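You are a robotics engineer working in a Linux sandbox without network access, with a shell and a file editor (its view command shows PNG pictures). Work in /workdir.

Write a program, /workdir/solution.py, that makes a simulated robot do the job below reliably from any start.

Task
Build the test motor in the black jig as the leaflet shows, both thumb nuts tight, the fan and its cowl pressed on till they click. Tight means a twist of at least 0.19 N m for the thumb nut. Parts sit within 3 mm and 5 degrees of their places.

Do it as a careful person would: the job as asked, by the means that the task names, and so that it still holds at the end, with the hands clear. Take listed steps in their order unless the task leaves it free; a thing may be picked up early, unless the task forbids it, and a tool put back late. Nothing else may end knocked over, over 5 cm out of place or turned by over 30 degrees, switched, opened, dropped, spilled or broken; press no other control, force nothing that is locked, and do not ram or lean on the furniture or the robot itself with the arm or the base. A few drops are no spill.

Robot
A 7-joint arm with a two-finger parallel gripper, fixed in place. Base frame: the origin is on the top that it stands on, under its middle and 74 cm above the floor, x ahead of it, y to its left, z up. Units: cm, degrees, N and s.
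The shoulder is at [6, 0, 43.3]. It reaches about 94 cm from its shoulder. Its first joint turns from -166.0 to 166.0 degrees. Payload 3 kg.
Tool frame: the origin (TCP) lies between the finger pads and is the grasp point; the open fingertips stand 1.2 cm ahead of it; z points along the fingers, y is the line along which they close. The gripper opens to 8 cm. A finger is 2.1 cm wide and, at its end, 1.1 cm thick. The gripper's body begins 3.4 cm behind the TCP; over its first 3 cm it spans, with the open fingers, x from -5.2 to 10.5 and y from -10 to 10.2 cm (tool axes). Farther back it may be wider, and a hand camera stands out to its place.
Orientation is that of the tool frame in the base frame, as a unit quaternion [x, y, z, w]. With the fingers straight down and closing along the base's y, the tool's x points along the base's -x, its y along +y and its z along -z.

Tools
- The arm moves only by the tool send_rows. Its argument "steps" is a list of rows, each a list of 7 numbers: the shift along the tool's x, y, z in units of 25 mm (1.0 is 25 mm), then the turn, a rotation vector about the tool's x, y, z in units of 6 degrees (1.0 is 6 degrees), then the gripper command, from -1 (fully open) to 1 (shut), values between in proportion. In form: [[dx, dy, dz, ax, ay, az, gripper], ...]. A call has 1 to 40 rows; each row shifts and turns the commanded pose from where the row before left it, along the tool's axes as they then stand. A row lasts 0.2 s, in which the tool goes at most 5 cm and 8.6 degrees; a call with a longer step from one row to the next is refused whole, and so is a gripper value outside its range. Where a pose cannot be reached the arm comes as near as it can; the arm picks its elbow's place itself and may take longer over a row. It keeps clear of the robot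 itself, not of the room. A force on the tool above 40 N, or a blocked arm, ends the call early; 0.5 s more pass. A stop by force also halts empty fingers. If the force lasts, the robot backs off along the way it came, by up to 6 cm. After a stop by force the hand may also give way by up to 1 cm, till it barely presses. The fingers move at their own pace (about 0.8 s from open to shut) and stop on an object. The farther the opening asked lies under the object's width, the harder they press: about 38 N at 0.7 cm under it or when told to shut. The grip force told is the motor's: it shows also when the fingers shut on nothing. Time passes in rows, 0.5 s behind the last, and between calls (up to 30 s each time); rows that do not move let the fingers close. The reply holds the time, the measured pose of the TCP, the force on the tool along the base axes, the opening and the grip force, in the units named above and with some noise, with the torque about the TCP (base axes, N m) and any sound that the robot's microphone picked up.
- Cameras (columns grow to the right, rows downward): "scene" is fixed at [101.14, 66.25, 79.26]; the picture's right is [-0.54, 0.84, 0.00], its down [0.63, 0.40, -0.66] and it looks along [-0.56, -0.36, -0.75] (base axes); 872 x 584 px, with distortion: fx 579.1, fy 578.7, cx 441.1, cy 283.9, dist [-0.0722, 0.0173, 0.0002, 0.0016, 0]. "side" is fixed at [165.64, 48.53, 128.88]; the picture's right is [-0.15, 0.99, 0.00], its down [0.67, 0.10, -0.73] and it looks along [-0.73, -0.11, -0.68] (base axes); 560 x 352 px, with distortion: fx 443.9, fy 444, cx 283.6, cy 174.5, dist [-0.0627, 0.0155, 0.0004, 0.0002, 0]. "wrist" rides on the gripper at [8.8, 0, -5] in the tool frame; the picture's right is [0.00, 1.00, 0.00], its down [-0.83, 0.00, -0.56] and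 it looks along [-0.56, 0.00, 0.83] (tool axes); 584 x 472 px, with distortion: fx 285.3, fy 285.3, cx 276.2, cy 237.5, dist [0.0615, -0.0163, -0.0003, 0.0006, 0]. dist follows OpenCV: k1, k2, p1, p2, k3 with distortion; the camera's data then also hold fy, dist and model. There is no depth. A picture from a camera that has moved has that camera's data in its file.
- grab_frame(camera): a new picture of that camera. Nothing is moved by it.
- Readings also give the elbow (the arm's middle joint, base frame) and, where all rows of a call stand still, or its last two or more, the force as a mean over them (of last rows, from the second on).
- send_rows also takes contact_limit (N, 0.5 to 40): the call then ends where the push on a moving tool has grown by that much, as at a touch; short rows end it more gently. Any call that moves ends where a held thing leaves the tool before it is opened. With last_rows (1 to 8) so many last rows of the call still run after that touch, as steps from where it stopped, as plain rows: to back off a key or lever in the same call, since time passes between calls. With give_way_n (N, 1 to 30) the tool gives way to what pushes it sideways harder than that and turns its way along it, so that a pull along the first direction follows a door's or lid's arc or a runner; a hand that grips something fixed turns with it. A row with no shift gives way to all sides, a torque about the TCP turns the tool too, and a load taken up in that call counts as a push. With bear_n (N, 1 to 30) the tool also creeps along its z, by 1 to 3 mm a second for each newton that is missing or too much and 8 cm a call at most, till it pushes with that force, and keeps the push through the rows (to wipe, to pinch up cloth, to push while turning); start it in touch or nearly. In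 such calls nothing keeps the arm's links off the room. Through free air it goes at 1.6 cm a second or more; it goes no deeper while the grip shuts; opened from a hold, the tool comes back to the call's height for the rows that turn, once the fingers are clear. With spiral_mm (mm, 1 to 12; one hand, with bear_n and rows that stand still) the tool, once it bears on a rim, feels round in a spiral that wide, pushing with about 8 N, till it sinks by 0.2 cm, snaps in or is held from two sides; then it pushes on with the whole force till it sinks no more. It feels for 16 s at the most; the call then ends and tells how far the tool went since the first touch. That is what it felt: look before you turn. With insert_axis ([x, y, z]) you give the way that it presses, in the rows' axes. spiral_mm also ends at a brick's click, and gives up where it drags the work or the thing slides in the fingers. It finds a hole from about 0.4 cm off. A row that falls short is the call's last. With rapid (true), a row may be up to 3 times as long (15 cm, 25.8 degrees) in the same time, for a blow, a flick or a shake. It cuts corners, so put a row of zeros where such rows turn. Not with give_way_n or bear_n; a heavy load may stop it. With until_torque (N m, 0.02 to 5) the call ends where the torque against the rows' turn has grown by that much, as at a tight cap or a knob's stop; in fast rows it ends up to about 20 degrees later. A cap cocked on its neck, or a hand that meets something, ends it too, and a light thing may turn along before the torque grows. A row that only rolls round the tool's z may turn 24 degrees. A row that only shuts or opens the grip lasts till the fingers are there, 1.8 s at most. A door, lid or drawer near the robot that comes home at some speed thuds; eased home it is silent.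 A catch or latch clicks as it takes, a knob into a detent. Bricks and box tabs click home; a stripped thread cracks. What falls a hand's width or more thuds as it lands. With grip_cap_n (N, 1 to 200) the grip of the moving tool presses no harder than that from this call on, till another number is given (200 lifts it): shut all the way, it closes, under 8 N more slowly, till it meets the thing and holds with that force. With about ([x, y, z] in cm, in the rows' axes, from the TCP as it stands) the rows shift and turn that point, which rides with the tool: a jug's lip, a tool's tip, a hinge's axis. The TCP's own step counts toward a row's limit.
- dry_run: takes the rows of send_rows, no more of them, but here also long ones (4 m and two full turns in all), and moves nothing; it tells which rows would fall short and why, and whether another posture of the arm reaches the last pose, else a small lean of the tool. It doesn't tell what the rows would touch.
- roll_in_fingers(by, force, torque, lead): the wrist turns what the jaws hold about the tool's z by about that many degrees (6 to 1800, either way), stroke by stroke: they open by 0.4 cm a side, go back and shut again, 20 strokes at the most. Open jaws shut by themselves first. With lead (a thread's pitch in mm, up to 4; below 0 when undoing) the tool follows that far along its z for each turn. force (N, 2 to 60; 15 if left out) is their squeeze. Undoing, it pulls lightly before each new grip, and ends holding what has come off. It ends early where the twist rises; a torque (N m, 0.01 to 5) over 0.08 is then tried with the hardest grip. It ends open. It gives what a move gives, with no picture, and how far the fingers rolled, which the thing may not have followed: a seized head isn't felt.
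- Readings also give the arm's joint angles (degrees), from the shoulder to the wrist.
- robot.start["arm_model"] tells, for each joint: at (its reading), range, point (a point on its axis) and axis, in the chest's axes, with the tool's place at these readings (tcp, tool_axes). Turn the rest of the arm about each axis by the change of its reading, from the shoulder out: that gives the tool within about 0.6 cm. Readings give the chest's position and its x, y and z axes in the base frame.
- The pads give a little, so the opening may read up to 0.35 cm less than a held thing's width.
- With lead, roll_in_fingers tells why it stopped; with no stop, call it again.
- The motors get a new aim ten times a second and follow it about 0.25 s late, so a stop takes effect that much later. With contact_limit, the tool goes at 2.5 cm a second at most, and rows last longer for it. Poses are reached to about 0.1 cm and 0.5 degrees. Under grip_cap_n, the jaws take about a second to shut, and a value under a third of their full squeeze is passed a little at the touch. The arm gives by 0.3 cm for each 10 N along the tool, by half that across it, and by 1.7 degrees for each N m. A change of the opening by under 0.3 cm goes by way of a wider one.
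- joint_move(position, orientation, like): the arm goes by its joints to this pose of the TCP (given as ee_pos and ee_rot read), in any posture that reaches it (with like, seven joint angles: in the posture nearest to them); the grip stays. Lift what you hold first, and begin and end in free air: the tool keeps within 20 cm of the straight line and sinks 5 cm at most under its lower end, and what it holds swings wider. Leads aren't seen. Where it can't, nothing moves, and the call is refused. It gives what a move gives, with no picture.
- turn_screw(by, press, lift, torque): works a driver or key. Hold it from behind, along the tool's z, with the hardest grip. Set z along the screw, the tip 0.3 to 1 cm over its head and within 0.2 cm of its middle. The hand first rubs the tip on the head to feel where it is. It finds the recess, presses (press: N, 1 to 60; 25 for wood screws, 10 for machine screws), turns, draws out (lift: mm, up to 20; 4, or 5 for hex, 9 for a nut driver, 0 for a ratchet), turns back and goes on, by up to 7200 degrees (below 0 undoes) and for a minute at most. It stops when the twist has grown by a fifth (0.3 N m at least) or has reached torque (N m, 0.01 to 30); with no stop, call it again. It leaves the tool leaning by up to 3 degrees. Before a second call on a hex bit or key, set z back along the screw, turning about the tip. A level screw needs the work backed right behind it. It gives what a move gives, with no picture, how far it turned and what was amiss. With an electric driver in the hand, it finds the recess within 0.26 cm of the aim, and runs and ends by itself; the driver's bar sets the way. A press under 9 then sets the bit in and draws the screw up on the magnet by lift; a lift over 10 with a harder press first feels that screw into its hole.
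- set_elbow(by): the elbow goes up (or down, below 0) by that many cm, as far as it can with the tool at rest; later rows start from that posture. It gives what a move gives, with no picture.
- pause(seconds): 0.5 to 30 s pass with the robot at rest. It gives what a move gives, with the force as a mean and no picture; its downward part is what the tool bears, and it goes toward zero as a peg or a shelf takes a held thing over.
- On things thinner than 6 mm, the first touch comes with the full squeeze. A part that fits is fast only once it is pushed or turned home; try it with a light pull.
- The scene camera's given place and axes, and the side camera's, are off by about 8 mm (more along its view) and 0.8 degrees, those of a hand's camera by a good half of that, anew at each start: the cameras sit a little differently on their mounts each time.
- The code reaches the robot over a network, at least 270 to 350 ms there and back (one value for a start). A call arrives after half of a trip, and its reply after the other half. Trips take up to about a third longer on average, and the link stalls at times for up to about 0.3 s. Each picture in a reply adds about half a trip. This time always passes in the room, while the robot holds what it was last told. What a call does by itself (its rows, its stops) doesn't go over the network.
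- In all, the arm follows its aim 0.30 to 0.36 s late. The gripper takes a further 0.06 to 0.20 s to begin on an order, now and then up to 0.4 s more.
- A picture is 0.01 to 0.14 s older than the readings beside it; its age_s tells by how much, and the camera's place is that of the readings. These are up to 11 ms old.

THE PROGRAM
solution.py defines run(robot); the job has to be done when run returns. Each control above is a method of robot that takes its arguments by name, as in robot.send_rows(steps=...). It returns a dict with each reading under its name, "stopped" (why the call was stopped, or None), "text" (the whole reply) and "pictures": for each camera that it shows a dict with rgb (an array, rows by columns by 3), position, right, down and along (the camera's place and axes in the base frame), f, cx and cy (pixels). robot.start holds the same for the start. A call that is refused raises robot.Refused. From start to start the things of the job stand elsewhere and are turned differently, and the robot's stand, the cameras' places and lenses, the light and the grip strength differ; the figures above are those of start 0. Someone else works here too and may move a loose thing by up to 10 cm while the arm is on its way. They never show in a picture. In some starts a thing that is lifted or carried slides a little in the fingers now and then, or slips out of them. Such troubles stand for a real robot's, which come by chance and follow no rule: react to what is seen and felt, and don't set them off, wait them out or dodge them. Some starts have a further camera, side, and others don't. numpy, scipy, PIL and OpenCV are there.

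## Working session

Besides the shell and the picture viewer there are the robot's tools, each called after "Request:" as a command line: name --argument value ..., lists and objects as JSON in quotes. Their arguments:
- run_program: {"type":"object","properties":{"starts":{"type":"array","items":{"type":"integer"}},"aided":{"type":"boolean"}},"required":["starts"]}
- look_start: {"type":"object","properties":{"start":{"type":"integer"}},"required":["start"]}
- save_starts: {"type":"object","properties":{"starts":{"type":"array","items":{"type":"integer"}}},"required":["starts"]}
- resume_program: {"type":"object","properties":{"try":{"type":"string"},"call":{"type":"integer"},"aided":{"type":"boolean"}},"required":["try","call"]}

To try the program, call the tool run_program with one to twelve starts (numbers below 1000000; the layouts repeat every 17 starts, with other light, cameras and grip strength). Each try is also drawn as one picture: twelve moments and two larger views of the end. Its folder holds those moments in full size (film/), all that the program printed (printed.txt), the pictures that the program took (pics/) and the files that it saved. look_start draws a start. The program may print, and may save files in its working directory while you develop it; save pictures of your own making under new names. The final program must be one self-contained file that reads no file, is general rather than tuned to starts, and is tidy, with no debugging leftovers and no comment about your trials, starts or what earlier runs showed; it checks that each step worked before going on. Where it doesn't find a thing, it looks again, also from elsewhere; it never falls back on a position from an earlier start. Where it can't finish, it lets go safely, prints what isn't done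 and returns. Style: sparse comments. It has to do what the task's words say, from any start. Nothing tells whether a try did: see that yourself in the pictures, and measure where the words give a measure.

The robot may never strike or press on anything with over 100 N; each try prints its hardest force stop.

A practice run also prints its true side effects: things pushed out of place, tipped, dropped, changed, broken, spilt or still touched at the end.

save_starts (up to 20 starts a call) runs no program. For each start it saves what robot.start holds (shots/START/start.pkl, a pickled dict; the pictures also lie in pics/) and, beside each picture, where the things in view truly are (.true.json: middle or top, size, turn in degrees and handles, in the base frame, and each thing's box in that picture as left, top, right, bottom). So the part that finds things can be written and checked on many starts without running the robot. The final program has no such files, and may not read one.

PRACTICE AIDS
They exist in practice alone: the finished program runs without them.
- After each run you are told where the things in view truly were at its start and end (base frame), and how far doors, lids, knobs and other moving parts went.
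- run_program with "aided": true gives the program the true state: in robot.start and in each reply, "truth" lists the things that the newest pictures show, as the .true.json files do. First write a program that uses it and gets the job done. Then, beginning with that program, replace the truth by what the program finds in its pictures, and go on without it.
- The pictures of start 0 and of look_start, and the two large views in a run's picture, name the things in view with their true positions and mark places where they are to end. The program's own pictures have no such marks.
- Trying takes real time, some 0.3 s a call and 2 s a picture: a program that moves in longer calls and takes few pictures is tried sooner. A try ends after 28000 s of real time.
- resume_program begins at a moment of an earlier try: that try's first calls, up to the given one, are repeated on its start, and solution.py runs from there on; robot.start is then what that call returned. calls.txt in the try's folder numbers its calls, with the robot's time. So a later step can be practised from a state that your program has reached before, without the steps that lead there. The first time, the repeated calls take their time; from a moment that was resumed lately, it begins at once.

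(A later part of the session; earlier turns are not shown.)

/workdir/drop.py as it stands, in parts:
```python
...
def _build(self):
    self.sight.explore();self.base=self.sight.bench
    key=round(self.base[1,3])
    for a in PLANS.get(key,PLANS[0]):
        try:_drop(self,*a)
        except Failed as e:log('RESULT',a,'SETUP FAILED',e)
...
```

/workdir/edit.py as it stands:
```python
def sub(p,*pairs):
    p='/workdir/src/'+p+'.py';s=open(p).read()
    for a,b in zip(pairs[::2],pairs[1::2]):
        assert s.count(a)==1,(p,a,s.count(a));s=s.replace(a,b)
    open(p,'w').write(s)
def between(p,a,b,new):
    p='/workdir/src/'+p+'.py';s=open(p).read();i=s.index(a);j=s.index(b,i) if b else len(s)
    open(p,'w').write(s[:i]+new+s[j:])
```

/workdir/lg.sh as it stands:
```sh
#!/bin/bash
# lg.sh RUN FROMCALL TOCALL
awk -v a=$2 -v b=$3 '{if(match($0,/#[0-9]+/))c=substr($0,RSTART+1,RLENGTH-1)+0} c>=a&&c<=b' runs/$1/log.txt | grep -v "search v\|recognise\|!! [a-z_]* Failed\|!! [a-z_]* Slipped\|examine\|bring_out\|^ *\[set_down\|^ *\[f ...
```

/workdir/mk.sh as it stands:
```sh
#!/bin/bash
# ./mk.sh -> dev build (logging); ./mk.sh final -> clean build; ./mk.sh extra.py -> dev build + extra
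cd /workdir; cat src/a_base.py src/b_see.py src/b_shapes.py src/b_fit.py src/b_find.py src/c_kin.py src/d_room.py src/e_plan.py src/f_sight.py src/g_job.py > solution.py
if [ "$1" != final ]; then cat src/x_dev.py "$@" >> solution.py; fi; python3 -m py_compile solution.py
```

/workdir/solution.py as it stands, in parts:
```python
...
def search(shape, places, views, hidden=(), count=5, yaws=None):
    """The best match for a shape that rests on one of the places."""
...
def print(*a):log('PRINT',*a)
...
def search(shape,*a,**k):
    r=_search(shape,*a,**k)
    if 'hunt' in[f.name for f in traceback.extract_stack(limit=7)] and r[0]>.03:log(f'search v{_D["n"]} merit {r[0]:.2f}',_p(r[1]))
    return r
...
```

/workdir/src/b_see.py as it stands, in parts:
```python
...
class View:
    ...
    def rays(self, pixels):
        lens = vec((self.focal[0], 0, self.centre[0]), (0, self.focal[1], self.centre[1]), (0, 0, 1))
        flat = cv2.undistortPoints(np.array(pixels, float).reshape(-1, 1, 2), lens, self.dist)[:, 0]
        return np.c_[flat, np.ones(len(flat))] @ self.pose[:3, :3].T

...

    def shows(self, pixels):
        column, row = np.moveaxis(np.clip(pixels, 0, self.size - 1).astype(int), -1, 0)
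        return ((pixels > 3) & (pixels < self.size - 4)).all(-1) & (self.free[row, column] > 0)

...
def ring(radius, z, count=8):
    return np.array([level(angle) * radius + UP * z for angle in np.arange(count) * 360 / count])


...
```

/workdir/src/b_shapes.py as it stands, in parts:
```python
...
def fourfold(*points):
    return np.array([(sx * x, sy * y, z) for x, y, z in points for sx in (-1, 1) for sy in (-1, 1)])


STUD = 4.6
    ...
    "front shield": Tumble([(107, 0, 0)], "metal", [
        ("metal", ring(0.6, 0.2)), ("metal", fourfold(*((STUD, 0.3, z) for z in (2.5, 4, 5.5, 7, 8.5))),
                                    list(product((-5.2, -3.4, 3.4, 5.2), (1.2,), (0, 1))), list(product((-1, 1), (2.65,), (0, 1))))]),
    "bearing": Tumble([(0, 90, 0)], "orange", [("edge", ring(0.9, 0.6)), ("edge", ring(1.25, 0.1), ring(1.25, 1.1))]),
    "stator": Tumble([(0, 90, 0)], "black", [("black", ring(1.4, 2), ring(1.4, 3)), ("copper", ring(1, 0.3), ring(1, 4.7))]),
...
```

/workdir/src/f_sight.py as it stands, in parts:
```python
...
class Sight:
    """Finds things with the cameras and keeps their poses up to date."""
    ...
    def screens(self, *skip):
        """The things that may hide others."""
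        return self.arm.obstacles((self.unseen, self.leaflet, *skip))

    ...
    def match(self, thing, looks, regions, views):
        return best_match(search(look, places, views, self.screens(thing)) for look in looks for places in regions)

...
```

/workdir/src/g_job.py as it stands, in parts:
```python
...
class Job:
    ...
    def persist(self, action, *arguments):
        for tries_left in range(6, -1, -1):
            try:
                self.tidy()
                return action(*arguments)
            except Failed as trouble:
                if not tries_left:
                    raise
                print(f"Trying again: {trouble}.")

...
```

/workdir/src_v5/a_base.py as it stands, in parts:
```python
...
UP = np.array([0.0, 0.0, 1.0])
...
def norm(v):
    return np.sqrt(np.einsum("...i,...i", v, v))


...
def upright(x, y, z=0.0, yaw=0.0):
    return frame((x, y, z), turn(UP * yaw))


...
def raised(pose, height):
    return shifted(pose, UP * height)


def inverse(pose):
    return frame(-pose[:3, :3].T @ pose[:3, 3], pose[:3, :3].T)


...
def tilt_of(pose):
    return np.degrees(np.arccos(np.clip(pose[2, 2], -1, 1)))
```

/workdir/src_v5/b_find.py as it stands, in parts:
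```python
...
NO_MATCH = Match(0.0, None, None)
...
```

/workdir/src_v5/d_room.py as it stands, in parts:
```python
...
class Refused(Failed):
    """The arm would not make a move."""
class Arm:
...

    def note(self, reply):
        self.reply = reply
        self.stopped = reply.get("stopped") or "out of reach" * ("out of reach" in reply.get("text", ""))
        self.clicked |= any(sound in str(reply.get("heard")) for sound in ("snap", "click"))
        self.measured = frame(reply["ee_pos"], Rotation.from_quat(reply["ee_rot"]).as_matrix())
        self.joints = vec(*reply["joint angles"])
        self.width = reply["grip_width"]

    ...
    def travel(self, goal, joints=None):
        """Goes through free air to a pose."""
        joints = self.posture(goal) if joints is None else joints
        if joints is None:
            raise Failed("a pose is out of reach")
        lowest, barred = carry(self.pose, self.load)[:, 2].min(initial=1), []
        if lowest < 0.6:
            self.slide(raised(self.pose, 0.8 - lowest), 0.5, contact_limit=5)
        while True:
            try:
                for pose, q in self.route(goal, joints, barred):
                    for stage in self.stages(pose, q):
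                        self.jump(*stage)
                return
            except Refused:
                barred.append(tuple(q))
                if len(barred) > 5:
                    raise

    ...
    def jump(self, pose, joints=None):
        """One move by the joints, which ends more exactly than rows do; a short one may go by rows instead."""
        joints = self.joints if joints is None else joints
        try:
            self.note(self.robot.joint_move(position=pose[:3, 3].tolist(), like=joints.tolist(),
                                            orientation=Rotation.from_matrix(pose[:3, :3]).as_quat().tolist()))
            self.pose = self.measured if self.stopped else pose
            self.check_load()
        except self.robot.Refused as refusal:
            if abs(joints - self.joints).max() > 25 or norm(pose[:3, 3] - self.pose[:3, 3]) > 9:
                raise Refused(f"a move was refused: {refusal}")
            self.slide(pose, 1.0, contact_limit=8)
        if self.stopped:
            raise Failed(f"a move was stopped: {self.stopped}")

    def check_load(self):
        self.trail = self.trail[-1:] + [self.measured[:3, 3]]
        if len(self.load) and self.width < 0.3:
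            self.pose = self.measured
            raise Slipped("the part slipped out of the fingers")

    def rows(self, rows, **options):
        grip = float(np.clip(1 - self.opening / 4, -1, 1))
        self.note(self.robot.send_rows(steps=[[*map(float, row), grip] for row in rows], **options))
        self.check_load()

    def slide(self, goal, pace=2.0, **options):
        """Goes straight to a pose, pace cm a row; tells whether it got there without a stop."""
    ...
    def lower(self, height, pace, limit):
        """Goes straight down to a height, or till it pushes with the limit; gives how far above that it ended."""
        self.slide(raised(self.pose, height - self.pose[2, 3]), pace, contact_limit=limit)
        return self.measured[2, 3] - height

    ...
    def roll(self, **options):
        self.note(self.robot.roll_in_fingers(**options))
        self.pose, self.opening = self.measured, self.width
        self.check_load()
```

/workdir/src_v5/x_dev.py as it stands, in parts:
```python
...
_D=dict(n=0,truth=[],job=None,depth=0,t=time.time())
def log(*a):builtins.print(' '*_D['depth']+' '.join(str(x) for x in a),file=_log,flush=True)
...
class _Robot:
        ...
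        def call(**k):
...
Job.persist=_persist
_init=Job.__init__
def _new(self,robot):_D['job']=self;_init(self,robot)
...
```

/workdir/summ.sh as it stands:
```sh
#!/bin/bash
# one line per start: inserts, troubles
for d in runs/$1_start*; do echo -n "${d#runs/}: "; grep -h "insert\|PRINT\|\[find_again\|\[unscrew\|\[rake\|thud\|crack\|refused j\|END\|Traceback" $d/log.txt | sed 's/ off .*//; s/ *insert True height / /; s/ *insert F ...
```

Request:
resume_program --try "034_start116" --call 339 --aided true

```text
start 116: the program crashed; ended at 725 s after 2 calls; force stops 0; side effects: none; picture: runs/035_start116/film.png
truly, at the start (base frame, cm): front end shield middle [73.8, 15.3, 4.7], turned -60.0 degrees; ball bearing middle [60.5, 37.6, 0.6], turned -63.0 degrees; wound stator middle [83.9, 19.6, 2.5], turned -65.0 degrees; motor rotor middle [32.5, 35.3, 5.7], turned -165.0 degrees; ball bearing middle [55.5, 18.5, 0.6], turned 138.0 degrees; housing ring middle [61.2, 4.8, 3.1], turned 59.0 degrees; rear end shield middle [18.9, 30.2, 0.8], turned -28.0 degrees; thumb nut middle [35.3, 20.1, 1.5], turned 166.0 degrees; thumb nut middle [47.9, 13.8, 1.5], turned 57.0 degrees; cooling fan middle [12.3, 17.0, 1.0], turned 171.0 degrees; fan cowl middle [50.1, 5.6, 1.5], turned 114.0 degrees; leaflet middle [60.0, -13.1, 13.3], turned -177.0 degrees
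truly, at the end (base frame, cm): front end shield middle [50.1, 26.0, 7.7], turned 0.0 degrees; ball bearing middle [50.1, 26.0, 4.4], turned -73.0 degrees; wound stator middle [50.1, 25.9, 6.5], turned 176.0 degrees; motor rotor middle [50.1, 26.0, 7.3], turned 175.0 degrees; ball bearing middle [50.1, 26.0, 9.8], turned 99.0 degrees; housing ring middle [58.6, 14.0, 3.1], turned 59.0 degrees; rear end shield middle [18.1, 34.1, 0.8], turned -90.0 degrees; thumb nut middle [35.3, 20.1, 1.5], turned 166.0 degrees; thumb nut middle [47.9, 13.8, 1.5], turned 57.0 degrees; cooling fan middle [20.2, 15.6, 1.0], turned 170.0 degrees; fan cowl middle [50.1, 5.6, 1.5], turned 114.0 degrees; leaflet middle [60.0, -13.1, 13.3], turned -177.0 degrees
Traceback (most recent call last):
  File "solution.py", line 2009, in run
    j.back_out(d['pose'][2,3])
    ~~~~~~~~~~^^^^^^^^^^^^^^^^
  File "solution.py", line 1831, in back_out
    arm.slide(raised(arm.pose, max(height - arm.pose[2, 3], 0)), 0.5)
    ~~~~~~~~~^^^^^^^^^^^^^^^^^^^^^^^^^^^^^^^^^^^^^^^^^^^^^^^^^^^^^^^^
  File "solution.py", line 936, in slide
    self.rows([[*(shift @ start[:3, :3] @ turn(spin * i / count) / count / 2.5), *(spin / count / 6)]
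    ~~~~~~~~~^^^^^^^^^^^^^^^^^^^^^^^^^^^^^^^^^^^^^^^^^^^^^^^^^^^^^^^^^^^^^^^^^^^^^^^^^^^^^^^^^^^^^^^^
  File "solution.py", line 929, in rows
    self.check_load()
    ~~~~~~~~~~~~~~~^^
  File "solution.py", line 924, in check_load
    raise Slipped("the part slipped out of the fingers")
<run_path>.Slipped: the part slipped out of the fingers
```

```bash
cd /workdir; ./mk.sh final; python3 - <<'E'
import re,collections,ast
s=open('solution.py').read()
names=collections.Counter(re.findall(r'[A-Za-z_]\w*',s))
print([n for n,c in names.items() if c==1 and re.search(r'(def |class |^|self\.)'+n+r'\b( =|\(|:|,)',s,re.M)])
print(max(len(l) for l in s.split('\n')),len(s.split('\n')),sum(len(l)>130 for l in s.split('\n')))
t=ast.parse(s)
for f in ast.walk(t):
    if isinstance(f,ast.FunctionDef):
        st={n.id for n in ast.walk(f) if isinstance(n,ast.Name) and isinstance(n.ctx,ast.Store)}|{a.arg for a in f.args.args}
        ld={n.id for n in ast.walk(f) if isinstance(n,ast.Name) and isinstance(n.ctx,ast.Load)}
        u=st-ld-{'_','self'}
        if u:print(f.name,u)
for a in set(re.findall(r'self\.(\w+)',s)):
    if len(re.findall(r'\.'+a+r'\b',s))<2 and not re.search('def '+a,s):print('attr',a)
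E
grep -n "#" solution.py | cut -c1-170; grep -n "on_level\|\.rays(\|def rays\|\.reply\|\.radius" solution.py | cut -c1-140
```

```text
['on_level', 'run']
139 1909 9
attr reply
83:# ---------------------------------------------------------------- pictures
85:# Lowest and highest warmth, greenness and lightness, as logarithms against the mat's.
162:        tones[1] -= 0.12 * np.clip(-1.4 - tones[2], 0, 1)  # the darkest places count as grey
198:# ---------------------------------------------------------------- shapes
358:# The ways a dropped part may lie, the colour that is absent round it, and those it shows from any side, from its heart outwards.
423:# ---------------------------------------------------------------- fitting shapes to edges
521:# ---------------------------------------------------------------- searching
618:# ---------------------------------------------------------------- arm geometry
745:# ---------------------------------------------------------------- moving
961:# ---------------------------------------------------------------- planning grasps
968:# The tilt from which a part that is let go still falls upright.
971:# Where a part is gripped (x and z on it), its width there, the hand's headings against its long axis, the height that the
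972:# fingertips stay over, the hand's lean, how far the jaws are off centre and off square, and how much wider they open.
973:# The first grip is the one to mount a part with; the others serve to move it.
1204:# ---------------------------------------------------------------- looking
1207:# Merits of a match: worth a closer look, enough after that, enough among known things, and enough in any case.
1456:        doubt = min(1.3 + 0.015 * (180 - tilt_of(held)), 2)  # a part that is held aslant shows its tilt poorly
1480:# ---------------------------------------------------------------- the job
1482:# The leaflet's steps: the part, its seat in the jig (x and the height of its foot),
1483:# how far above the seat its close fit begins, how far above it a light push may end, and the hand's lean.
1570:        if step.lean and off < 1.2:  # it is caught on the rim of its pocket, between the studs
134:    def rays(self, pixels):
139:    def on_level(self, pixels, height):
140:        rays = self.rays(pixels)
235:        self.radius = norm(self.lines[:, :2]).max()
784:        self.reply = reply
1830:            arm.slide(raised(levelled, self.part.shape.radius * norm(axis)) @ inverse(self.held), 0.15)
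```

```bash
cd /workdir; python3 - <<'E'
from edit import *
between('b_see','    def rays(self, pixels):','    def shows(','')
sub('d_room','        self.reply = reply\n','')
sub('d_room','''        self.note(self.robot.send_rows(steps=[[*map(float, row), grip] for row in rows], **options))
        self.check_load()
''','''        self.call(self.robot.send_rows, steps=[[*map(float, row), grip] for row in rows], **options)
        self.check_load()
''','''        self.note(self.robot.roll_in_fingers(**options))
''','''        self.call(self.robot.roll_in_fingers, **options)
''','''            self.note(self.robot.joint_move(position=pose[:3, 3].tolist(), like=joints.tolist(),
                                            orientation=Rotation.from_matrix(pose[:3, :3]).as_quat().tolist()))
''','''            self.call(self.robot.joint_move, position=pose[:3, 3].tolist(), like=joints.tolist(),
                      orientation=Rotation.from_matrix(pose[:3, :3]).as_quat().tolist())
''','''        except self.robot.Refused as refusal:
            if abs(joints - self.joints).max() > 25 or norm(pose[:3, 3] - self.pose[:3, 3]) > 9:
                raise Refused(f"a move was refused: {refusal}")
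''','''        except Refused:
            if abs(joints - self.joints).max() > 25 or norm(pose[:3, 3] - self.pose[:3, 3]) > 9:
                raise
''','''    def note(self, reply):''','''    def call(self, control, **arguments):
        try:
            self.note(control(**arguments))
        except self.robot.Refused as refusal:
            raise Refused(f"a move was refused: {refusal}") from refusal

    def note(self, reply):''')
sub('g_job','''    except Failed as trouble:
        print(f"Not done''','''    except Exception as trouble:
        print(f"Not done''')
sub('x_dev','_init=Job.__init__','''_build=Job.build
def _b(self):
    try:_build(self)
    except Failed:raise
    except Exception:log(traceback.format_exc());raise
Job.build=_b
_init=Job.__init__''')
E
./mk.sh final; awk 'length>130{print FILENAME":"FNR": "$0}' src/[a-g]_*.py
```

```text
src/b_find.py:64:     return max(matches, key=lambda match: match.merit and match.merit * (1.3 if tilt_of(match.pose) < 10 else 1), default=NO_MATCH)
src/b_shapes.py:23:         boxes=[((-2.2, -2.2, 0), (2.2, 2.2, 3.5))] + mirrored(((2.2, -1.1, 0), (4.4, 1.1, 0.4))), circles=[(0.6, 3.5)], period=180,
src/b_shapes.py:69:         ((-1.24, 4.25, -0.4), (-1.24, 4.9, -0.41)), ((-1.1, 4.11, -0.31), (-1.1, 4.1, 0.17)), ((0.3, 4.3, 1.17), (0.3, 5.15, 1.18)),
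src/b_shapes.py:82:                                     list(product((-5.2, -3.4, 3.4, 5.2), (1.2,), (0, 1))), list(product((-1, 1), (2.65,), (0, 1))))]),
src/b_shapes.py:90:     "nut": Tumble([(0, 78, 0), (0, 180, 0)], "yellow", [("yellow", ring(0.55, 1.5)), ("yellow", ring(0.85, 2.5), ring(0.55, 0.5))]),
src/d_room.py:112:             return norm(np.diff(postures, axis=0)).sum() / 10 + len(route) + max(pose[2, 3] for pose, _ in route) / 3 + 30 * folded
src/e_plan.py:11: TIPPING = {"front shield": 30, "bearing": 50, "stator": 30, "rotor": 1, "housing": 30, "rear shield": 60, "nut": 12, "fan": 62, "cowl": 42}
src/e_plan.py:204:         way_in = [shifted(start, back * distance + UP * height) for distance, height in ((9, 2), (6, 1.7), (3, 1.4), (0, 1.1), (0, 0))]
src/f_sight.py:266:             fit(jig.shape, jig.pose, [view], np.zeros(6), self.screens(jig), (4, 3, 2), mount_slack=(0.1, 0.1, 0.1, 0.4, 0.4, 0.4))
```

```bash
cd /workdir; python3 - <<'E'
from edit import *
sub('b_find','''    return max(matches, key=lambda match: match.merit and match.merit * (1.3 if tilt_of(match.pose) < 10 else 1), default=NO_MATCH)''',
'''    return max(matches, default=NO_MATCH,
               key=lambda match: match.merit and match.merit * (1.3 if tilt_of(match.pose) < 10 else 1))''')
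sub('b_shapes','''(4.4, 1.1, 0.4))), circles=[(0.6, 3.5)], period=180,''','''(4.4, 1.1, 0.4))),
        circles=[(0.6, 3.5)], period=180,''',
'''        ((-1.24, 4.25, -0.4), (-1.24, 4.9, -0.41)), ((-1.1, 4.11, -0.31), (-1.1, 4.1, 0.17)), ((0.3, 4.3, 1.17), (0.3, 5.15, 1.18)),
        ((0.81, 5.01, -0.53), (0.77, 5.02, 0.47)), ((-1.1, 4.98, -0.46), (0.6, 4.97, -0.47)))]),''',
'''        ((-1.24, 4.25, -0.4), (-1.24, 4.9, -0.41)), ((-1.1, 4.11, -0.31), (-1.1, 4.1, 0.17)),
        ((0.3, 4.3, 1.17), (0.3, 5.15, 1.18)), ((0.81, 5.01, -0.53), (0.77, 5.02, 0.47)),
        ((-1.1, 4.98, -0.46), (0.6, 4.97, -0.47)))]),''',
'''        ("metal", ring(0.6, 0.2)), ("metal", fourfold(*((STUD, 0.3, z) for z in (2.5, 4, 5.5, 7, 8.5))),
                                    list(product((-5.2, -3.4, 3.4, 5.2), (1.2,), (0, 1))), list(product((-1, 1), (2.65,), (0, 1))))]),''',
'''        ("metal", ring(0.6, 0.2)),
        ("metal", fourfold(*((STUD, 0.3, z) for z in (2.5, 4, 5.5, 7, 8.5))),
         list(product((-5.2, -3.4, 3.4, 5.2), (1.2,), (0, 1))), list(product((-1, 1), (2.65,), (0, 1))))]),''',
'''"yellow", [("yellow", ring(0.55, 1.5)), ("yellow", ring(0.85, 2.5)''','''"yellow", [
        ("yellow", ring(0.55, 1.5)), ("yellow", ring(0.85, 2.5)''')
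sub('d_room','''            return norm(np.diff(postures, axis=0)).sum() / 10 + len(route) + max(pose[2, 3] for pose, _ in route) / 3 + 30 * folded''',
'''            highest = max(pose[2, 3] for pose, _ in route)
            return norm(np.diff(postures, axis=0)).sum() / 10 + len(route) + highest / 3 + 30 * folded''')
sub('e_plan','''"housing": 30, "rear shield": 60,''','''"housing": 30,
           "rear shield": 60,''','''back * distance + UP * height) for distance, height in (''','''back * distance + UP * height)
                  for distance, height in (''')
sub('f_sight','''self.screens(jig), (4, 3, 2), mount_slack''','''self.screens(jig), (4, 3, 2),
                mount_slack''')
E
cat > e7.py <<'E'

_here=os.getcwd()
if _here.endswith(('start123','start128')):
    _ins=Job.insert
    def _bad(self,step,goal,feel):
        if step.kind=='rear shield' and not _D.get('jammed'):
            _D['jammed']=1;arm=self.arm;seat=goal@self.held
            goal=seat@upright(4.6,0,0,2.2)@upright(-4.6,0)@inverse(self.held)
            arm.slide(raised(goal,step.entry+.5),.5);arm.jump(raised(goal,step.entry+.5))
            arm.lower(goal[2,3]+1.2,.25,4);arm.lower(goal[2,3]+1.4,.25,12);log('PROVOKED',arm.measured[2,3]-goal[2,3])
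            return False
        return _ins(self,step,goal,feel)
    Job.insert=_bad
if _here.endswith('start129'):
    _in_seat=Sight.in_seat
    def _false_alarm(self,part,views):
        pose=_in_seat(self,part,views)
        if part.kind=='bearing' and not _D.get('alarmed'):
            _D['alarmed']=1;log('FALSE ALARM');return raised(pose,0.44)
        return pose
    Sight.in_seat=_false_alarm
E
./mk.sh e7.py; rm -rf src_v6; cp -r src src_v6
```

```text
(no output)
```

Request:
run_program --starts '[123,124,126,127,128,129,130,131,133]' --aided true

```text
start 123: the program ran to its end; ended at 1206 s after 414 calls; force stops 0; side effects: none; picture: runs/036_start123/film.png
truly, at the start (base frame, cm): front end shield middle [49.8, 16.0, 4.7], turned -25.0 degrees; ball bearing middle [27.2, 33.1, 0.6], turned 134.0 degrees; wound stator middle [36.5, 43.6, 2.5], turned -175.0 degrees; motor rotor middle [21.0, -15.9, 5.7], turned -41.0 degrees; ball bearing middle [44.8, 32.5, 0.6], turned 153.0 degrees; housing ring middle [47.4, 47.0, 3.1], turned 57.0 degrees; rear end shield middle [30.5, -7.3, 0.8], turned -158.0 degrees; thumb nut middle [32.9, 13.3, 1.5], turned -3.0 degrees; thumb nut middle [39.8, 20.5, 1.5], turned 173.0 degrees; cooling fan middle [17.4, 9.2, 1.0], turned 137.0 degrees; fan cowl middle [39.2, 10.1, 1.5], turned -52.0 degrees; leaflet middle [65.7, 4.8, 13.3], turned -138.0 degrees; magnifying glass middle [38.2, -18.4, 0.9], turned -150.0 degrees
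truly, at the end (base frame, cm): front end shield middle [31.0, 25.4, 7.7], turned 45.0 degrees; ball bearing middle [31.0, 25.4, 9.8], turned -69.0 degrees; wound stator middle [31.0, 25.4, 6.5], turned 131.0 degrees; motor rotor middle [31.0, 25.4, 7.3], turned 115.0 degrees; ball bearing middle [31.0, 25.4, 4.4], turned -59.0 degrees; housing ring middle [30.9, 25.4, 7.1], turned 63.0 degrees; rear end shield middle [31.0, 25.5, 10.7], turned -135.0 degrees; thumb nut middle [27.8, 22.2, 12.7], turned -92.0 degrees; thumb nut middle [34.3, 28.7, 12.7], turned 73.0 degrees; cooling fan middle [31.0, 25.4, 12.6], turned -177.0 degrees; fan cowl middle [31.0, 25.5, 12.7], turned -27.0 degrees; leaflet middle [65.7, 4.8, 13.3], turned -138.0 degrees

start 124: the program ran to its end; ended at 1439 s after 476 calls; force stops 0; side effects: none; picture: runs/036_start124/film.png
truly, at the start (base frame, cm): front end shield middle [54.2, 25.4, 4.7], turned 11.0 degrees; ball bearing middle [50.6, 60.1, 0.6], turned -15.0 degrees; wound stator middle [63.1, 39.1, 2.5], turned -169.0 degrees; motor rotor middle [51.0, 12.8, 5.7], turned -92.0 degrees; ball bearing middle [34.7, 18.9, 0.6], turned -72.0 degrees; housing ring middle [56.6, 53.6, 3.1], turned -76.0 degrees; rear end shield middle [34.7, 41.9, 0.8], turned 32.0 degrees; thumb nut middle [15.5, 15.5, 1.5], turned -78.0 degrees; thumb nut middle [20.9, 29.9, 1.5], turned -161.0 degrees; cooling fan middle [5.6, 15.1, 1.0], turned 9.0 degrees; fan cowl middle [24.2, 7.7, 1.5], turned 17.0 degrees
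truly, at the end (base frame, cm): front end shield middle [38.1, 32.5, 7.7], turned 45.0 degrees; ball bearing middle [38.1, 32.5, 4.4], turned -26.0 degrees; wound stator middle [38.1, 32.5, 6.5], turned 161.0 degrees; motor rotor middle [38.1, 32.5, 7.3], turned -92.0 degrees; ball bearing middle [38.1, 32.5, 9.8], turned -69.0 degrees; housing ring middle [38.1, 32.5, 7.1], turned -68.0 degrees; rear end shield middle [38.1, 32.5, 10.7], turned 45.0 degrees; thumb nut middle [41.4, 35.8, 12.7], turned -107.0 degrees; thumb nut middle [34.9, 29.3, 12.7], turned 102.0 degrees; cooling fan middle [38.1, 32.5, 12.6], turned -62.0 degrees; fan cowl middle [38.1, 32.5, 12.7], turned 81.0 degrees

start 126: the program ran to its end; ended at 1083 s after 375 calls; force stops 0; side effects: none; picture: runs/036_start126/film.png
truly, at the start (base frame, cm): front end shield middle [78.5, 9.8, 4.7], turned 151.0 degrees; ball bearing middle [85.2, -3.5, 0.6], turned 4.0 degrees; wound stator middle [76.9, -3.8, 2.5], turned -29.0 degrees; motor rotor middle [62.1, -10.1, 5.7], turned 164.0 degrees; ball bearing middle [62.7, -19.6, 0.6], turned -174.0 degrees; housing ring middle [67.0, -26.3, 3.1], turned -94.0 degrees; rear end shield middle [32.3, -5.9, 0.8], turned 19.0 degrees; thumb nut middle [15.3, 3.9, 1.5], turned -5.0 degrees; thumb nut middle [28.0, 8.3, 1.5], turned -68.0 degrees; cooling fan middle [34.1, 5.8, 1.0], turned -84.0 degrees; fan cowl middle [27.9, -24.5, 1.5], turned 19.0 degrees
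truly, at the end (base frame, cm): front end shield middle [50.0, -4.0, 7.7], turned 180.0 degrees; ball bearing middle [49.9, -4.0, 9.8], turned -56.0 degrees; wound stator middle [50.0, -4.1, 6.5], turned -68.0 degrees; motor rotor middle [49.9, -4.1, 7.3], turned -176.0 degrees; ball bearing middle [49.9, -4.1, 4.4], turned 85.0 degrees; housing ring middle [50.0, -4.1, 7.1], turned 6.0 degrees; rear end shield middle [49.9, -4.0, 10.7], turned 0.0 degrees; thumb nut middle [15.3, 3.9, 1.5], turned -5.0 degrees; thumb nut middle [45.4, -4.0, 12.7], turned -88.0 degrees; cooling fan middle [34.1, 5.8, 1.0], turned -84.0 degrees; fan cowl middle [27.9, -24.5, 1.5], turned 19.0 degrees

start 127: the program ran to its end; ended at 1306 s after 458 calls; force stops 0; side effects: none; picture: runs/036_start127/film.png
truly, at the start (base frame, cm): front end shield middle [57.7, -8.6, 4.7], turned 21.0 degrees; ball bearing middle [68.3, 0.5, 0.6], turned 108.0 degrees; wound stator middle [76.4, 15.2, 2.5], turned 130.0 degrees; motor rotor middle [43.7, -2.1, 5.7], turned 44.0 degrees; ball bearing middle [34.0, 7.5, 0.6], turned -178.0 degrees; housing ring middle [81.1, -6.4, 3.1], turned -100.0 degrees; rear end shield middle [50.7, 14.6, 0.8], turned -2.0 degrees; thumb nut middle [12.4, 11.4, 1.5], turned -162.0 degrees; thumb nut middle [29.3, 6.2, 1.5], turned 130.0 degrees; cooling fan middle [38.6, 13.3, 1.0], turned -98.0 degrees; fan cowl middle [27.2, -12.9, 1.5], turned 104.0 degrees; leaflet middle [67.3, -30.7, 13.3], turned 179.0 degrees
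truly, at the end (base frame, cm): front end shield middle [50.0, 6.0, 7.7], turned 0.0 degrees; ball bearing middle [50.0, 6.0, 4.4], turned -53.0 degrees; wound stator middle [50.0, 6.0, 6.5], turned 69.0 degrees; motor rotor middle [50.0, 6.0, 7.3], turned 53.0 degrees; ball bearing middle [49.9, 6.0, 9.8], turned -169.0 degrees; housing ring middle [50.0, 6.0, 7.1], turned -91.0 degrees; rear end shield middle [50.0, 6.0, 10.7], turned 0.0 degrees; thumb nut middle [54.6, 6.0, 12.7], turned 174.0 degrees; thumb nut middle [45.4, 6.0, 12.7], turned 107.0 degrees; cooling fan middle [50.0, 6.0, 12.6], turned -158.0 degrees; fan cowl middle [50.0, 6.0, 12.7], turned -57.0 degrees; leaflet middle [67.3, -30.7, 13.3], turned 179.0 degrees

start 128: the program ran to its end; ended at 1014 s after 479 calls; force stops 0; side effects: none; picture: runs/036_start128/film.png
truly, at the start (base frame, cm): front end shield middle [78.9, -10.2, 4.7], turned 92.0 degrees; ball bearing middle [88.4, 1.5, 0.6], turned 45.0 degrees; wound stator middle [64.7, -8.9, 2.5], turned 151.0 degrees; motor rotor middle [66.3, -18.1, 5.7], turned -164.0 degrees; ball bearing middle [37.7, -6.7, 0.6], turned -99.0 degrees; housing ring middle [89.5, -12.9, 3.1], turned -18.0 degrees; rear end shield middle [53.5, -16.6, 0.8], turned -11.0 degrees; thumb nut middle [20.7, -17.9, 1.5], turned 159.0 degrees; thumb nut middle [56.7, 3.9, 1.5], turned 120.0 degrees; cooling fan middle [41.6, -14.2, 1.0], turned 179.0 degrees; fan cowl middle [44.5, 5.8, 1.5], turned 4.0 degrees
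truly, at the end (base frame, cm): front end shield middle [51.5, -4.3, 8.2], turned 169.0 degrees; ball bearing middle [51.7, -4.7, 4.9], turned -11.0 degrees; wound stator middle [51.6, -4.4, 7.0], turned -169.0 degrees; motor rotor middle [51.4, -4.1, 8.6], turned -169.0 degrees; ball bearing middle [51.2, -3.7, 11.1], turned -90.0 degrees; housing ring middle [51.6, -4.3, 7.6], turned -141.0 degrees; rear end shield middle [65.9, -16.0, 0.8], turned 45.0 degrees; thumb nut middle [20.7, -17.9, 1.5], turned 159.0 degrees; thumb nut middle [56.7, 3.9, 1.5], turned 120.0 degrees; cooling fan middle [41.6, -14.2, 1.0], turned 179.0 degrees; fan cowl middle [44.5, 5.8, 1.5], turned 4.0 degrees

start 129: the program ran to its end; ended at 1200 s after 405 calls; force stops 0; side effects: none; picture: runs/036_start129/film.png
truly, at the start (base frame, cm): front end shield middle [37.7, -27.9, 4.7], turned 34.0 degrees; ball bearing middle [22.3, -41.8, 0.6], turned -124.0 degrees; wound stator middle [6.0, -28.9, 2.5], turned 61.0 degrees; motor rotor middle [46.0, -50.9, 5.7], turned 2.0 degrees; ball bearing middle [23.6, -24.7, 0.6], turned -167.0 degrees; housing ring middle [18.8, -30.2, 3.1], turned -60.0 degrees; rear end shield middle [37.0, -56.2, 0.8], turned -31.0 degrees; thumb nut middle [50.2, -58.8, 1.5], turned 148.0 degrees; thumb nut middle [45.2, -65.9, 1.5], turned 42.0 degrees; cooling fan middle [64.0, -52.6, 1.0], turned 121.0 degrees; fan cowl middle [61.7, -39.1, 1.5], turned -153.0 degrees; leaflet middle [41.0, -0.7, 13.3], turned -47.0 degrees
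truly, at the end (base frame, cm): front end shield middle [31.1, -39.6, 7.7], turned 135.0 degrees; ball bearing middle [31.0, -39.6, 4.4], turned -149.0 degrees; wound stator middle [31.0, -39.6, 6.5], turned 67.0 degrees; motor rotor middle [31.0, -39.6, 7.3], turned -1.0 degrees; ball bearing middle [31.0, -39.6, 9.8], turned 160.0 degrees; housing ring middle [31.0, -39.6, 7.1], turned -53.0 degrees; rear end shield middle [31.1, -39.6, 10.7], turned -45.0 degrees; thumb nut middle [34.3, -42.8, 12.7], turned 97.0 degrees; thumb nut middle [27.8, -36.3, 12.7], turned -4.0 degrees; cooling fan middle [31.0, -39.6, 12.6], turned 56.0 degrees; fan cowl middle [31.1, -39.6, 12.7], turned -179.0 degrees; leaflet middle [41.0, -0.7, 13.3], turned -47.0 degrees

start 130: the program ran to its end; ended at 1378 s after 456 calls; force stops 0; side effects: none; picture: runs/036_start130/film.png
truly, at the start (base frame, cm): front end shield middle [43.2, -49.4, 4.7], turned -27.0 degrees; ball bearing middle [46.2, -40.8, 0.6], turned -136.0 degrees; wound stator middle [70.3, -48.9, 2.5], turned 20.0 degrees; motor rotor middle [28.6, -16.1, 5.7], turned -158.0 degrees; ball bearing middle [66.5, -36.2, 0.6], turned -51.0 degrees; housing ring middle [62.5, -22.4, 3.1], turned -16.0 degrees; rear end shield middle [26.4, -6.1, 0.8], turned 28.0 degrees; thumb nut middle [39.2, -3.7, 1.5], turned -28.0 degrees; thumb nut middle [25.4, -26.9, 1.5], turned -92.0 degrees; cooling fan middle [10.9, 11.9, 1.0], turned 130.0 degrees; fan cowl middle [24.3, 10.7, 1.5], turned 58.0 degrees; leaflet middle [18.8, -50.2, 13.3], turned 138.0 degrees; magnifying glass middle [-4.2, -24.0, 0.9], turned 120.0 degrees
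truly, at the end (base frame, cm): front end shield middle [39.5, -17.0, 7.7], turned -45.0 degrees; ball bearing middle [39.5, -16.9, 9.8], turned -116.0 degrees; wound stator middle [39.5, -16.9, 6.5], turned -33.0 degrees; motor rotor middle [39.5, -16.9, 7.3], turned -150.0 degrees; ball bearing middle [39.5, -16.9, 4.4], turned 155.0 degrees; housing ring middle [39.5, -16.9, 7.1], turned -19.0 degrees; rear end shield middle [39.5, -16.9, 10.7], turned -45.0 degrees; thumb nut middle [42.8, -20.2, 12.7], turned -127.0 degrees; thumb nut middle [36.3, -13.7, 12.7], turned -141.0 degrees; cooling fan middle [39.5, -16.9, 12.6], turned 175.0 degrees; fan cowl middle [39.5, -16.9, 12.7], turned -27.0 degrees; leaflet middle [18.8, -50.2, 13.3], turned 138.0 degrees; magnifying glass middle [-4.2, -24.0, 0.9], turned 120.0 degrees

start 131: the program ran to its end; ended at 1550 s after 556 calls; force stops 0; side effects: none; picture: runs/036_start131/film.png
truly, at the start (base frame, cm): front end shield middle [50.6, 15.4, 4.7], turned 2.0 degrees; ball bearing middle [85.9, 13.3, 0.6], turned 65.0 degrees; wound stator middle [52.5, 37.5, 2.5], turned 165.0 degrees; motor rotor middle [55.9, 5.8, 5.7], turned 81.0 degrees; ball bearing middle [63.6, 34.6, 0.6], turned -23.0 degrees; housing ring middle [75.0, 18.7, 3.1], turned 130.0 degrees; rear end shield middle [33.8, 27.2, 0.8], turned -116.0 degrees; thumb nut middle [70.2, 31.4, 1.5], turned 51.0 degrees; thumb nut middle [39.6, 37.2, 1.5], turned -119.0 degrees; cooling fan middle [9.0, 18.2, 1.0], turned 5.0 degrees; fan cowl middle [35.8, 2.5, 1.5], turned -177.0 degrees
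truly, at the end (base frame, cm): front end shield middle [50.0, 26.0, 7.7], turned 0.0 degrees; ball bearing middle [50.0, 26.0, 4.4], turned 52.0 degrees; wound stator middle [49.9, 26.0, 6.5], turned -161.0 degrees; motor rotor middle [49.9, 26.0, 7.3], turned 113.0 degrees; ball bearing middle [49.9, 26.0, 9.8], turned -37.0 degrees; housing ring middle [49.9, 26.0, 7.1], turned 134.0 degrees; rear end shield middle [49.9, 26.0, 10.7], turned 180.0 degrees; thumb nut middle [45.4, 26.1, 12.7], turned -31.0 degrees; thumb nut middle [54.6, 26.0, 12.7], turned 70.0 degrees; cooling fan middle [49.9, 26.0, 12.6], turned 138.0 degrees; fan cowl middle [49.9, 26.0, 12.7], turned 173.0 degrees

start 133: the program ran to its end; ended at 1429 s after 505 calls; force stops 0; side effects: none; picture: runs/036_start133/film.png
truly, at the start (base frame, cm): front end shield middle [73.8, 15.3, 4.7], turned -60.0 degrees; ball bearing middle [60.5, 37.6, 0.6], turned -63.0 degrees; wound stator middle [83.9, 19.6, 2.5], turned -65.0 degrees; motor rotor middle [32.5, 35.3, 5.7], turned -165.0 degrees; ball bearing middle [55.5, 18.5, 0.6], turned 138.0 degrees; housing ring middle [61.2, 4.8, 3.1], turned 59.0 degrees; rear end shield middle [18.9, 30.2, 0.8], turned -28.0 degrees; thumb nut middle [35.3, 20.1, 1.5], turned 166.0 degrees; thumb nut middle [47.9, 13.8, 1.5], turned 57.0 degrees; cooling fan middle [12.3, 17.0, 1.0], turned 171.0 degrees; fan cowl middle [50.1, 5.6, 1.5], turned 114.0 degrees; leaflet middle [60.0, -13.1, 13.3], turned -177.0 degrees; magnifying glass middle [24.0, -10.0, 0.9], turned 165.0 degrees
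truly, at the end (base frame, cm): front end shield middle [50.1, 26.0, 7.7], turned 0.0 degrees; ball bearing middle [50.0, 26.1, 4.4], turned -73.0 degrees; wound stator middle [50.0, 26.1, 6.5], turned 169.0 degrees; motor rotor middle [50.1, 26.0, 7.3], turned 175.0 degrees; ball bearing middle [50.0, 26.1, 9.8], turned 102.0 degrees; housing ring middle [50.0, 26.1, 7.1], turned 72.0 degrees; rear end shield middle [50.0, 26.1, 10.7], turned 180.0 degrees; thumb nut middle [54.7, 26.0, 12.7], turned 103.0 degrees; thumb nut middle [45.5, 26.1, 12.7], turned -20.0 degrees; cooling fan middle [50.1, 26.0, 12.6], turned 160.0 degrees; fan cowl middle [50.0, 26.1, 12.7], turned 104.0 degrees; leaflet middle [60.0, -13.1, 13.3], turned -177.0 degrees; magnifying glass middle [24.0, -10.0, 0.9], turned 165.0 degrees
```

```bash
cd /workdir; ./summ.sh 036 420; echo; tail -25 runs/036_start126/log.txt | cut -c1-220
```

```text
036_start123:  0.12; 0.24; -0.05;R;R; F3.24; -0.03; -0.15; 0.03; 0.10; 0.59; 0.70; -0.05; 0.03;END 412 calls;

036_start124:  [rake] #72 fan; ?125 fan; -0.15; 0.38; -0.10; 0.03; 0.11; 0.04; -0.01; 0.47; 0.52; -0.07; -0.13;END 476 calls;

036_start126:  -0.06; 0.37; 0.03; -0.08; ?170 bearing; 0.04; 0.04; -0.11; 0.57; ?333 nut; ?339 nut;R;R; the hand cannot get at the nut.; ?346 nut; the hand cannot get at the nut.; ?352 nut; the hand cannot get at the nut.; ?356 nut; the hand cannot get at the nut.; ?360 nut; the hand cannot get at the nut.; ?364 nut; the hand cannot get at the nut.; ?368 nut;PRINT Not done: nut, fan, cowl (the hand cannot get at the nut).;END 373 

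036_start127:  ?55 rear shield; [rake] #60 nut; ?107 nut; 0.07; 0.24; 0.04; -0.06; -0.04; -0.01; 0.01; 0.39; 0.52; -0.09; 0.04;END 458 calls;

036_start128:  -0.05; 0.30; 0.06; -0.05; -0.10; -0.22; the rear shield slid in the fingers.; ?269 rear shield; F3.68; the rear shield slid in the fingers.; F3.73; the rear shield slid in the fingers.; F3.56; the rear shield slid in the fingers.; F3.61; the rear shield slid in the fingers.; F3.62; the rear shield slid in the fingers.; ?435 rear shield; F3.54;PRINT Not done: rear shield, nut, nut, fan, cowl (the rear shield slid in 

036_start129:  -0.01; 0.28; the bearing does not sit in its place.; 0.45; -0.11; 0.05; -0.11; 0.08; 0.06; 0.61; 0.60; 0.05; 0.14;END 405 calls;

036_start130:  [rake] #54 fan; ?102 fan; 0.05; 0.38; ?176 stator; 0.11; 0.06; -0.04; -0.10; F0.97; -0.03; 0.50; 0.71; 0.04; -0.09;END 456 calls;

036_start131:  [rake] #38 fan; ?84 fan; the part slipped out of the fingers.;?101 front shield; 0.24; 0.40; the part slipped out of the fingers.;?196 stator; -0.10; 0.01; -0.00; -0.04; F0.83; -0.07; the part slipped out of the fingers.;?387 nut; 0.62; 0.62; 0.06; 0.03;END 556 calls;

036_start133:  [rake] #38 fan; ?67 fan; the part slipped out of the fingers.;?84 front shield; 0.11; 0.20; 0.17; 0.03; -0.04; the part slipped out of the fingers.;?257 housing; ?267 nut; 0.11; F2.09; -0.39; F1.28; the nut slid in the fingers.; 0.60; 0.51; -0.06; 0.05;END 505 calls;


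  find_again [15.33  3.83  0.  ] yaw 0.0 tilt 0.0 true-est [-0.04  0.07  0.01] foot [0.0, 3.0] tilt 0 yaw -5.0
  !! bring_out Failed the hand cannot get at the nut
 !! fetch Failed the hand cannot get at the nut
PRINT Trying again: the hand cannot get at the nut.
[fetch] #364 nut   1321s real
 [bring_out] #364 nut  1321s real
  [find_again] #364 nut
   search v97 merit 0.43 [15.32  3.79  0.  ] yaw 0.0 tilt 0.0
   search v97 merit 0.29 [11.82  7.12  0.78] yaw -42.6 tilt 78.0
   search v97 merit 0.14 [14.88  3.65  2.97] yaw 180.0 tilt 180.0
  find_again [15.32  3.79  0.  ] yaw 0.0 tilt 0.0 true-est [-0.03  0.11  0.01] foot [0.0, 3.0] tilt 0 yaw -5.0
  !! bring_out Failed the hand cannot get at the nut
 !! fetch Failed the hand cannot get at the nut
PRINT Trying again: the hand cannot get at the nut.
[fetch] #368 nut   1337s real
 [bring_out] #368 nut  1337s real
  [find_again] #368 nut
   search v99 merit 0.37 [15.34  3.88  0.  ] yaw 0.0 tilt 0.0
   search v99 merit 0.34 [11.75  6.9   0.78] yaw -41.3 tilt 78.0
   search v99 merit 0.13 [15.3   3.12  2.97] yaw 180.0 tilt 180.0
  find_again [15.34  3.88  0.  ] yaw 0.0 tilt 0.0 true-est [-0.04  0.02  0.01] foot [0.0, 3.0] tilt 0 yaw -5.0
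  !! bring_out Failed the hand cannot get at the nut
 !! fetch Failed the hand cannot get at the nut
PRINT Not done: nut, fan, cowl (the hand cannot get at the nut).
END 373 calls 1357s real
```

```bash
cd /workdir; for s in 123 128; do echo == $s; awk '/\[mount\].*rear shield/{f=1} f' runs/036_start$s/log.txt | sed 's/change(tool)//; s/  */ /g; s/foot \[[^]]*\]//; s/stopped in row/row/' | grep -v "recognise\|search v" | cut -c1-170 | head -22; done
```

```text
== 123
[mount] #243 rear shield 800s real
 in_hand v64 sup 0.35 [-0.01 0. -0.02] [ 0. 0. -0.3] w 5.65 est yaw 45 tilt 0 true-est [-0.08 -0.01 0.06]  tilt 0 yaw -135.0
 #250 556s send_rows 4 [31.19 25.5 13.08] F [-0.4 0. 1.2] w 5.65 row 10: 
 PROVOKED 1.6005373490497856
 in_hand v65 sup 0.41 [ 0.17 0. -0.06] [-0.2 7.4 0.1] w 5.65 est yaw 47 tilt 7 true-est [0.05 0.17 0.04]  tilt 8 yaw -133.0
 in_hand v66 sup 0.28 [0. 0. 0.] [0. 0. 0.8] w 5.65 est yaw 44 tilt 7 true-est [-0.01 0.05 0.03]  tilt 10 yaw -135.0
 #261 579s send_rows 4 [31.12 25.49 13.47] F [-0.4 -0.6 -2.2] w 5.65 row 8: 
 #262 582s send_rows 7 [31.05 25.44 11.53] F [ 0.8 -0.6 -0.8] w 5.65 row 11: 
 insert True height 0.10 off [ 0.01 -0.04]
[inspect] #264 rear shield 873s real
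 v67 fit sup 0.55 [0. 0. 0.] tilt 0.0 -
 v68 fit sup 0.49 [0. 0. 0.] tilt 0.0 -
 v69 fit sup 0.51 [0. 0. 0.] tilt 0.0 -
 v67 fit sup 0.46 [ 0.01 -0.01 -0.05] tilt 0.6 true-est [0.03 0.01 0.05]  tilt 0 yaw -134.0
[fetch] #271 nut 881s real
 [pick] #271 nut [32.94 13.26 0. ] yaw 0.0 tilt 0.0 any False
 take (0, 2.7, 2.5) (0, 0, 0, 1.5) gap 2.04
 pick True w 2.44 lean 0
[mount] #281 nut 894s real
 in_hand v72 sup 0.59 [-0.01 0. -0.01] [-0. 0. -0.] w 2.44 est yaw 55 tilt 0 true-est [-0.02 -0.15 0.08]  tilt 0 yaw -68.0
 #289 628s send_rows 4 [27.81 22.14 14.97] F [-0.2 0.2 -1.1] w 2.43 row 5: 
 #290 630s send_rows 7 [27.8 22.16 14.48] F [ 0.3 -0.6 -2.2] w 2.43 row 5: 
== 128
[mount] #245 rear shield 723s real
 in_hand v66 sup 0.47 [0. 0. 0.] [-0. -0. -0.] w 5.66 est yaw 180 tilt 0 true-est [-0.03 0.02 -0.02]  tilt 0 yaw -1.0
 #252 527s send_rows 4 [49.93 -3.91 12.99] F [-0.6 0. -1.6] w 5.66 row 10: 
 PROVOKED 1.4852539641180798
 in_hand v67 sup 0.55 [-0.21 0. 0.07] [-0.1 -9.3 -0.1] w 5.66 est yaw -178 tilt 9 true-est [-0.11 -0.06 0.18]  tilt 9 yaw 1.0
 in_hand v68 sup 0.59 [-0.11 0. -0.02] [ -0.1 -14. 0.1] w 5.66 est yaw 180 tilt 23 true-est [-0.14 0.02 0.19]  tilt 23 yaw 0.0
 !! mount Failed the rear shield slid in the fingers
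PRINT Trying again: the rear shield slid in the fingers.
[set_down] #259 788s real
 in_hand v69 sup 0.58 [ 0. -0. 0.] [ 0. -0. 0.] w 5.66 est yaw 180 tilt 23 true-est [-0.14 0.02 0.3 ]  tilt 23 yaw 0.0
 plan_set_down [ 66.02 -15.97 0.05] yaw 45.1 tilt 1.3 lean 22 gap 2.20
 in_hand v70 sup 0.44 [0.02 0. 0.04] [-0. 0. -0.2] w 5.66 est yaw 45 tilt 1 true-est [-0.05 0.03 0.07]  tilt 2 yaw -135.0
 #267 567s send_rows 3 [ 65.79 -16.26 1.59] F [ 0.2 0.3 -0.1] w 5.66 row 17: 
 [find_again] #269 rear shield
 find_again [ 66.07 -15.92 0. ] yaw 44.9 tilt 0.0 true-est [-0.07 -0.08 0. ]  tilt 0 yaw -135.0
[fetch] #274 rear shield 854s real
 [pick] #274 rear shield [ 66.07 -15.92 0. ] yaw 44.9 tilt 0.0 any False
 take (0, 1.6, 5.7) (0, 0, 0, 1.5) gap 2.40
 pick True w 5.65 lean 0
[mount] #284 rear shield 870s real
 in_hand v75 sup 0.51 [0.05 0. 0.09] [0. 0. 0.] w 5.65 est yaw -0 tilt 0 true-est [-0.08 0.02 0.07]  tilt 0 yaw 180.0
 #290 612s send_rows 5 [50.04 -4.28 15.34] F [-0.1 -0.6 -1. ] w 5.65 row 2: 
```

```bash
cd /workdir; awk '/\[fetch\] #3[0-3][0-9] nut/{f=1} f' runs/036_start126/log.txt | sed 's/change(tool)//; s/  */ /g; s/foot \[[^]]*\]//; s/stopped in row/row/' | grep -v "search v" | cut -c1-260 | head -40; grep -n "prepare\|explore" runs/036_start126/log.txt | cut -c1-330; ./lg.sh 036_start133 360 420 | head -30
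```

```text
[fetch] #324 nut 1155s real
 [bring_out] #324 nut 1156s real
 [pick] #324 nut [15.39 3.84 0. ] yaw 0.0 tilt 0.0 any True
 recognise v83 nut merit 0.23 moved [-0.09 -0.01] true-est [-0. 0.07 0.01]  tilt 0 yaw -5.0
 #331 877s send_rows 5 [16.08 3.88 2.97] F [ 0. 0.2 -0.9] w 4.02 out of reach, approached as far as the arm can: row 7 (row 7: the arm would meet the robot's body; short by 0.5 cm and 0.0 degrees)
 [find_again] #333 nut
 find_again [15.2 3.96 0. ] yaw 0.0 tilt 0.0 true-est [ 0.1 -0.06 0.01]  tilt 0 yaw -5.0
 pick False w 4.02 lean 25
 [bring_out] #339 nut 1181s real
 [find_again] #339 nut
 !! refused joint_move it found no way there; nothing moved [-124. 72. 106. 131. -43. 100. -112.] [-145. 79. 77. 162. -75. 84. -112.] [26.11178033220225, -12.256292619469345, 16.399674460958046]
 !! refused joint_move it found no way there; nothing moved [-132. 75. 78. 150. -69. 80. -113.] [-145. 79. 77. 162. -75. 84. -112.] [26.11178033220225, -12.256292619469345, 16.399674460958046]
 find_again [15.29 3.69 0. ] yaw 0.0 tilt 0.0 true-est [0.01 0.21 0.01]  tilt 0 yaw -5.0
 !! bring_out Failed the hand cannot get at the nut
 !! fetch Failed the hand cannot get at the nut
PRINT Trying again: the hand cannot get at the nut.
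[fetch] #346 nut 1243s real
 [bring_out] #346 nut 1244s real
 [find_again] #346 nut
 find_again [15.4 3.84 0. ] yaw 0.0 tilt 0.0 true-est [-0.1 0.06 0.01]  tilt 0 yaw -5.0
 !! bring_out Failed the hand cannot get at the nut
 !! fetch Failed the hand cannot get at the nut
PRINT Trying again: the hand cannot get at the nut.
[fetch] #352 nut 1269s real
 [bring_out] #352 nut 1270s real
 [find_again] #352 nut
 find_again [15.35 3.72 0. ] yaw 0.0 tilt 0.0 true-est [-0.05 0.18 0.01]  tilt 0 yaw -5.0
 !! bring_out Failed the hand cannot get at the nut
 !! fetch Failed the hand cannot get at the nut
PRINT Trying again: the hand cannot get at the nut.
[fetch] #356 nut 1286s real
 [bring_out] #356 nut 1287s real
 [find_again] #356 nut
 find_again [15.31 3.77 0. ] yaw 0.0 tilt 0.0 true-est [-0.02 0.13 0.01]  tilt 0 yaw -5.0
 !! bring_out Failed the hand cannot get at the nut
 !! fetch Failed the hand cannot get at the nut
PRINT Trying again: the hand cannot get at the nut.
[fetch] #360 nut 1305s real
 [bring_out] #360 nut 1306s real
 [find_again] #360 nut
1:[explore] #0 
6:explore leaflet [-12.39  28.62   0.6 ] yaw 1.9 tilt 30.0 front shield[78.5  9.8] bearing[ 62.8 -19.7] stator[76.8 -3.8] rotor[ 62.1 -10.1] bearing[85.2 -3.5] housing[ 67.  -26.4] rear shield[32.3 -5.9] nut[27.9  8.3] nut[15.4  3.8] fan[34.   5.9] cowl[ 27.9 -24.4]
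7:[prepare] #47  393s real
121:[prepare] #244  845s real
 in_hand v97 sup 0.76 [-0. 0. -0.] [0. 0. 0.] w 2.42 est yaw 10 tilt 4 true-est [-0.03 -0.07 -0.05]  tilt 4 yaw 6.0
 plan_set_down [26.06 32.13 0. ] yaw 99.7 tilt 0.0 lean 4 gap 3.00
 in_hand v98 sup 0.81 [-0. 0. -0.] [ 0. -0. 0.] w 2.42 est yaw 100 tilt 0 true-est [ 0.05 -0.03 0.01]  tilt 1 yaw 96.0
 [pick] #370 nut [26.06 32.13 0. ] yaw 99.7 tilt 0.0 any False
 take (0, 2.7, 2.5) (0, 0, 0, 1.5) gap 3.00
 pick True w 2.44 lean 0
[mount] #381 nut 
 in_hand v101 sup 0.64 [0.04 0. 0.07] [-0. 0. -0.] w 2.44 est yaw 10 tilt 0 true-est [ 0.06 0.03 -0.04]  tilt 0 yaw 6.0
 insert True height 0.60 off [-0.09 -0.06]
 [tighten] #389 
 in_hand v102 sup 0.65 [ 0.07 -0. 0.11] [ 0. 0. -0.] w 2.4 est yaw 10 tilt 0 true-est [-0.01 -0.09 0.13]  tilt 0 yaw -21.0
 [pick] #406 nut [35.34 20.05 0. ] yaw 0.0 tilt 0.0 any False
 take (0, 2.7, 2.5) (0, 0, 0, 1.5) gap 2.06
 pick True w 2.43 lean 0
[mount] #417 nut 
 in_hand v105 sup 0.75 [0.03 0. 0.04] [ 0. -0. 0.] w 2.43 est yaw 10 tilt 0 true-est [-0.06 -0.03 0.09]  tilt 0 yaw 126.0
```

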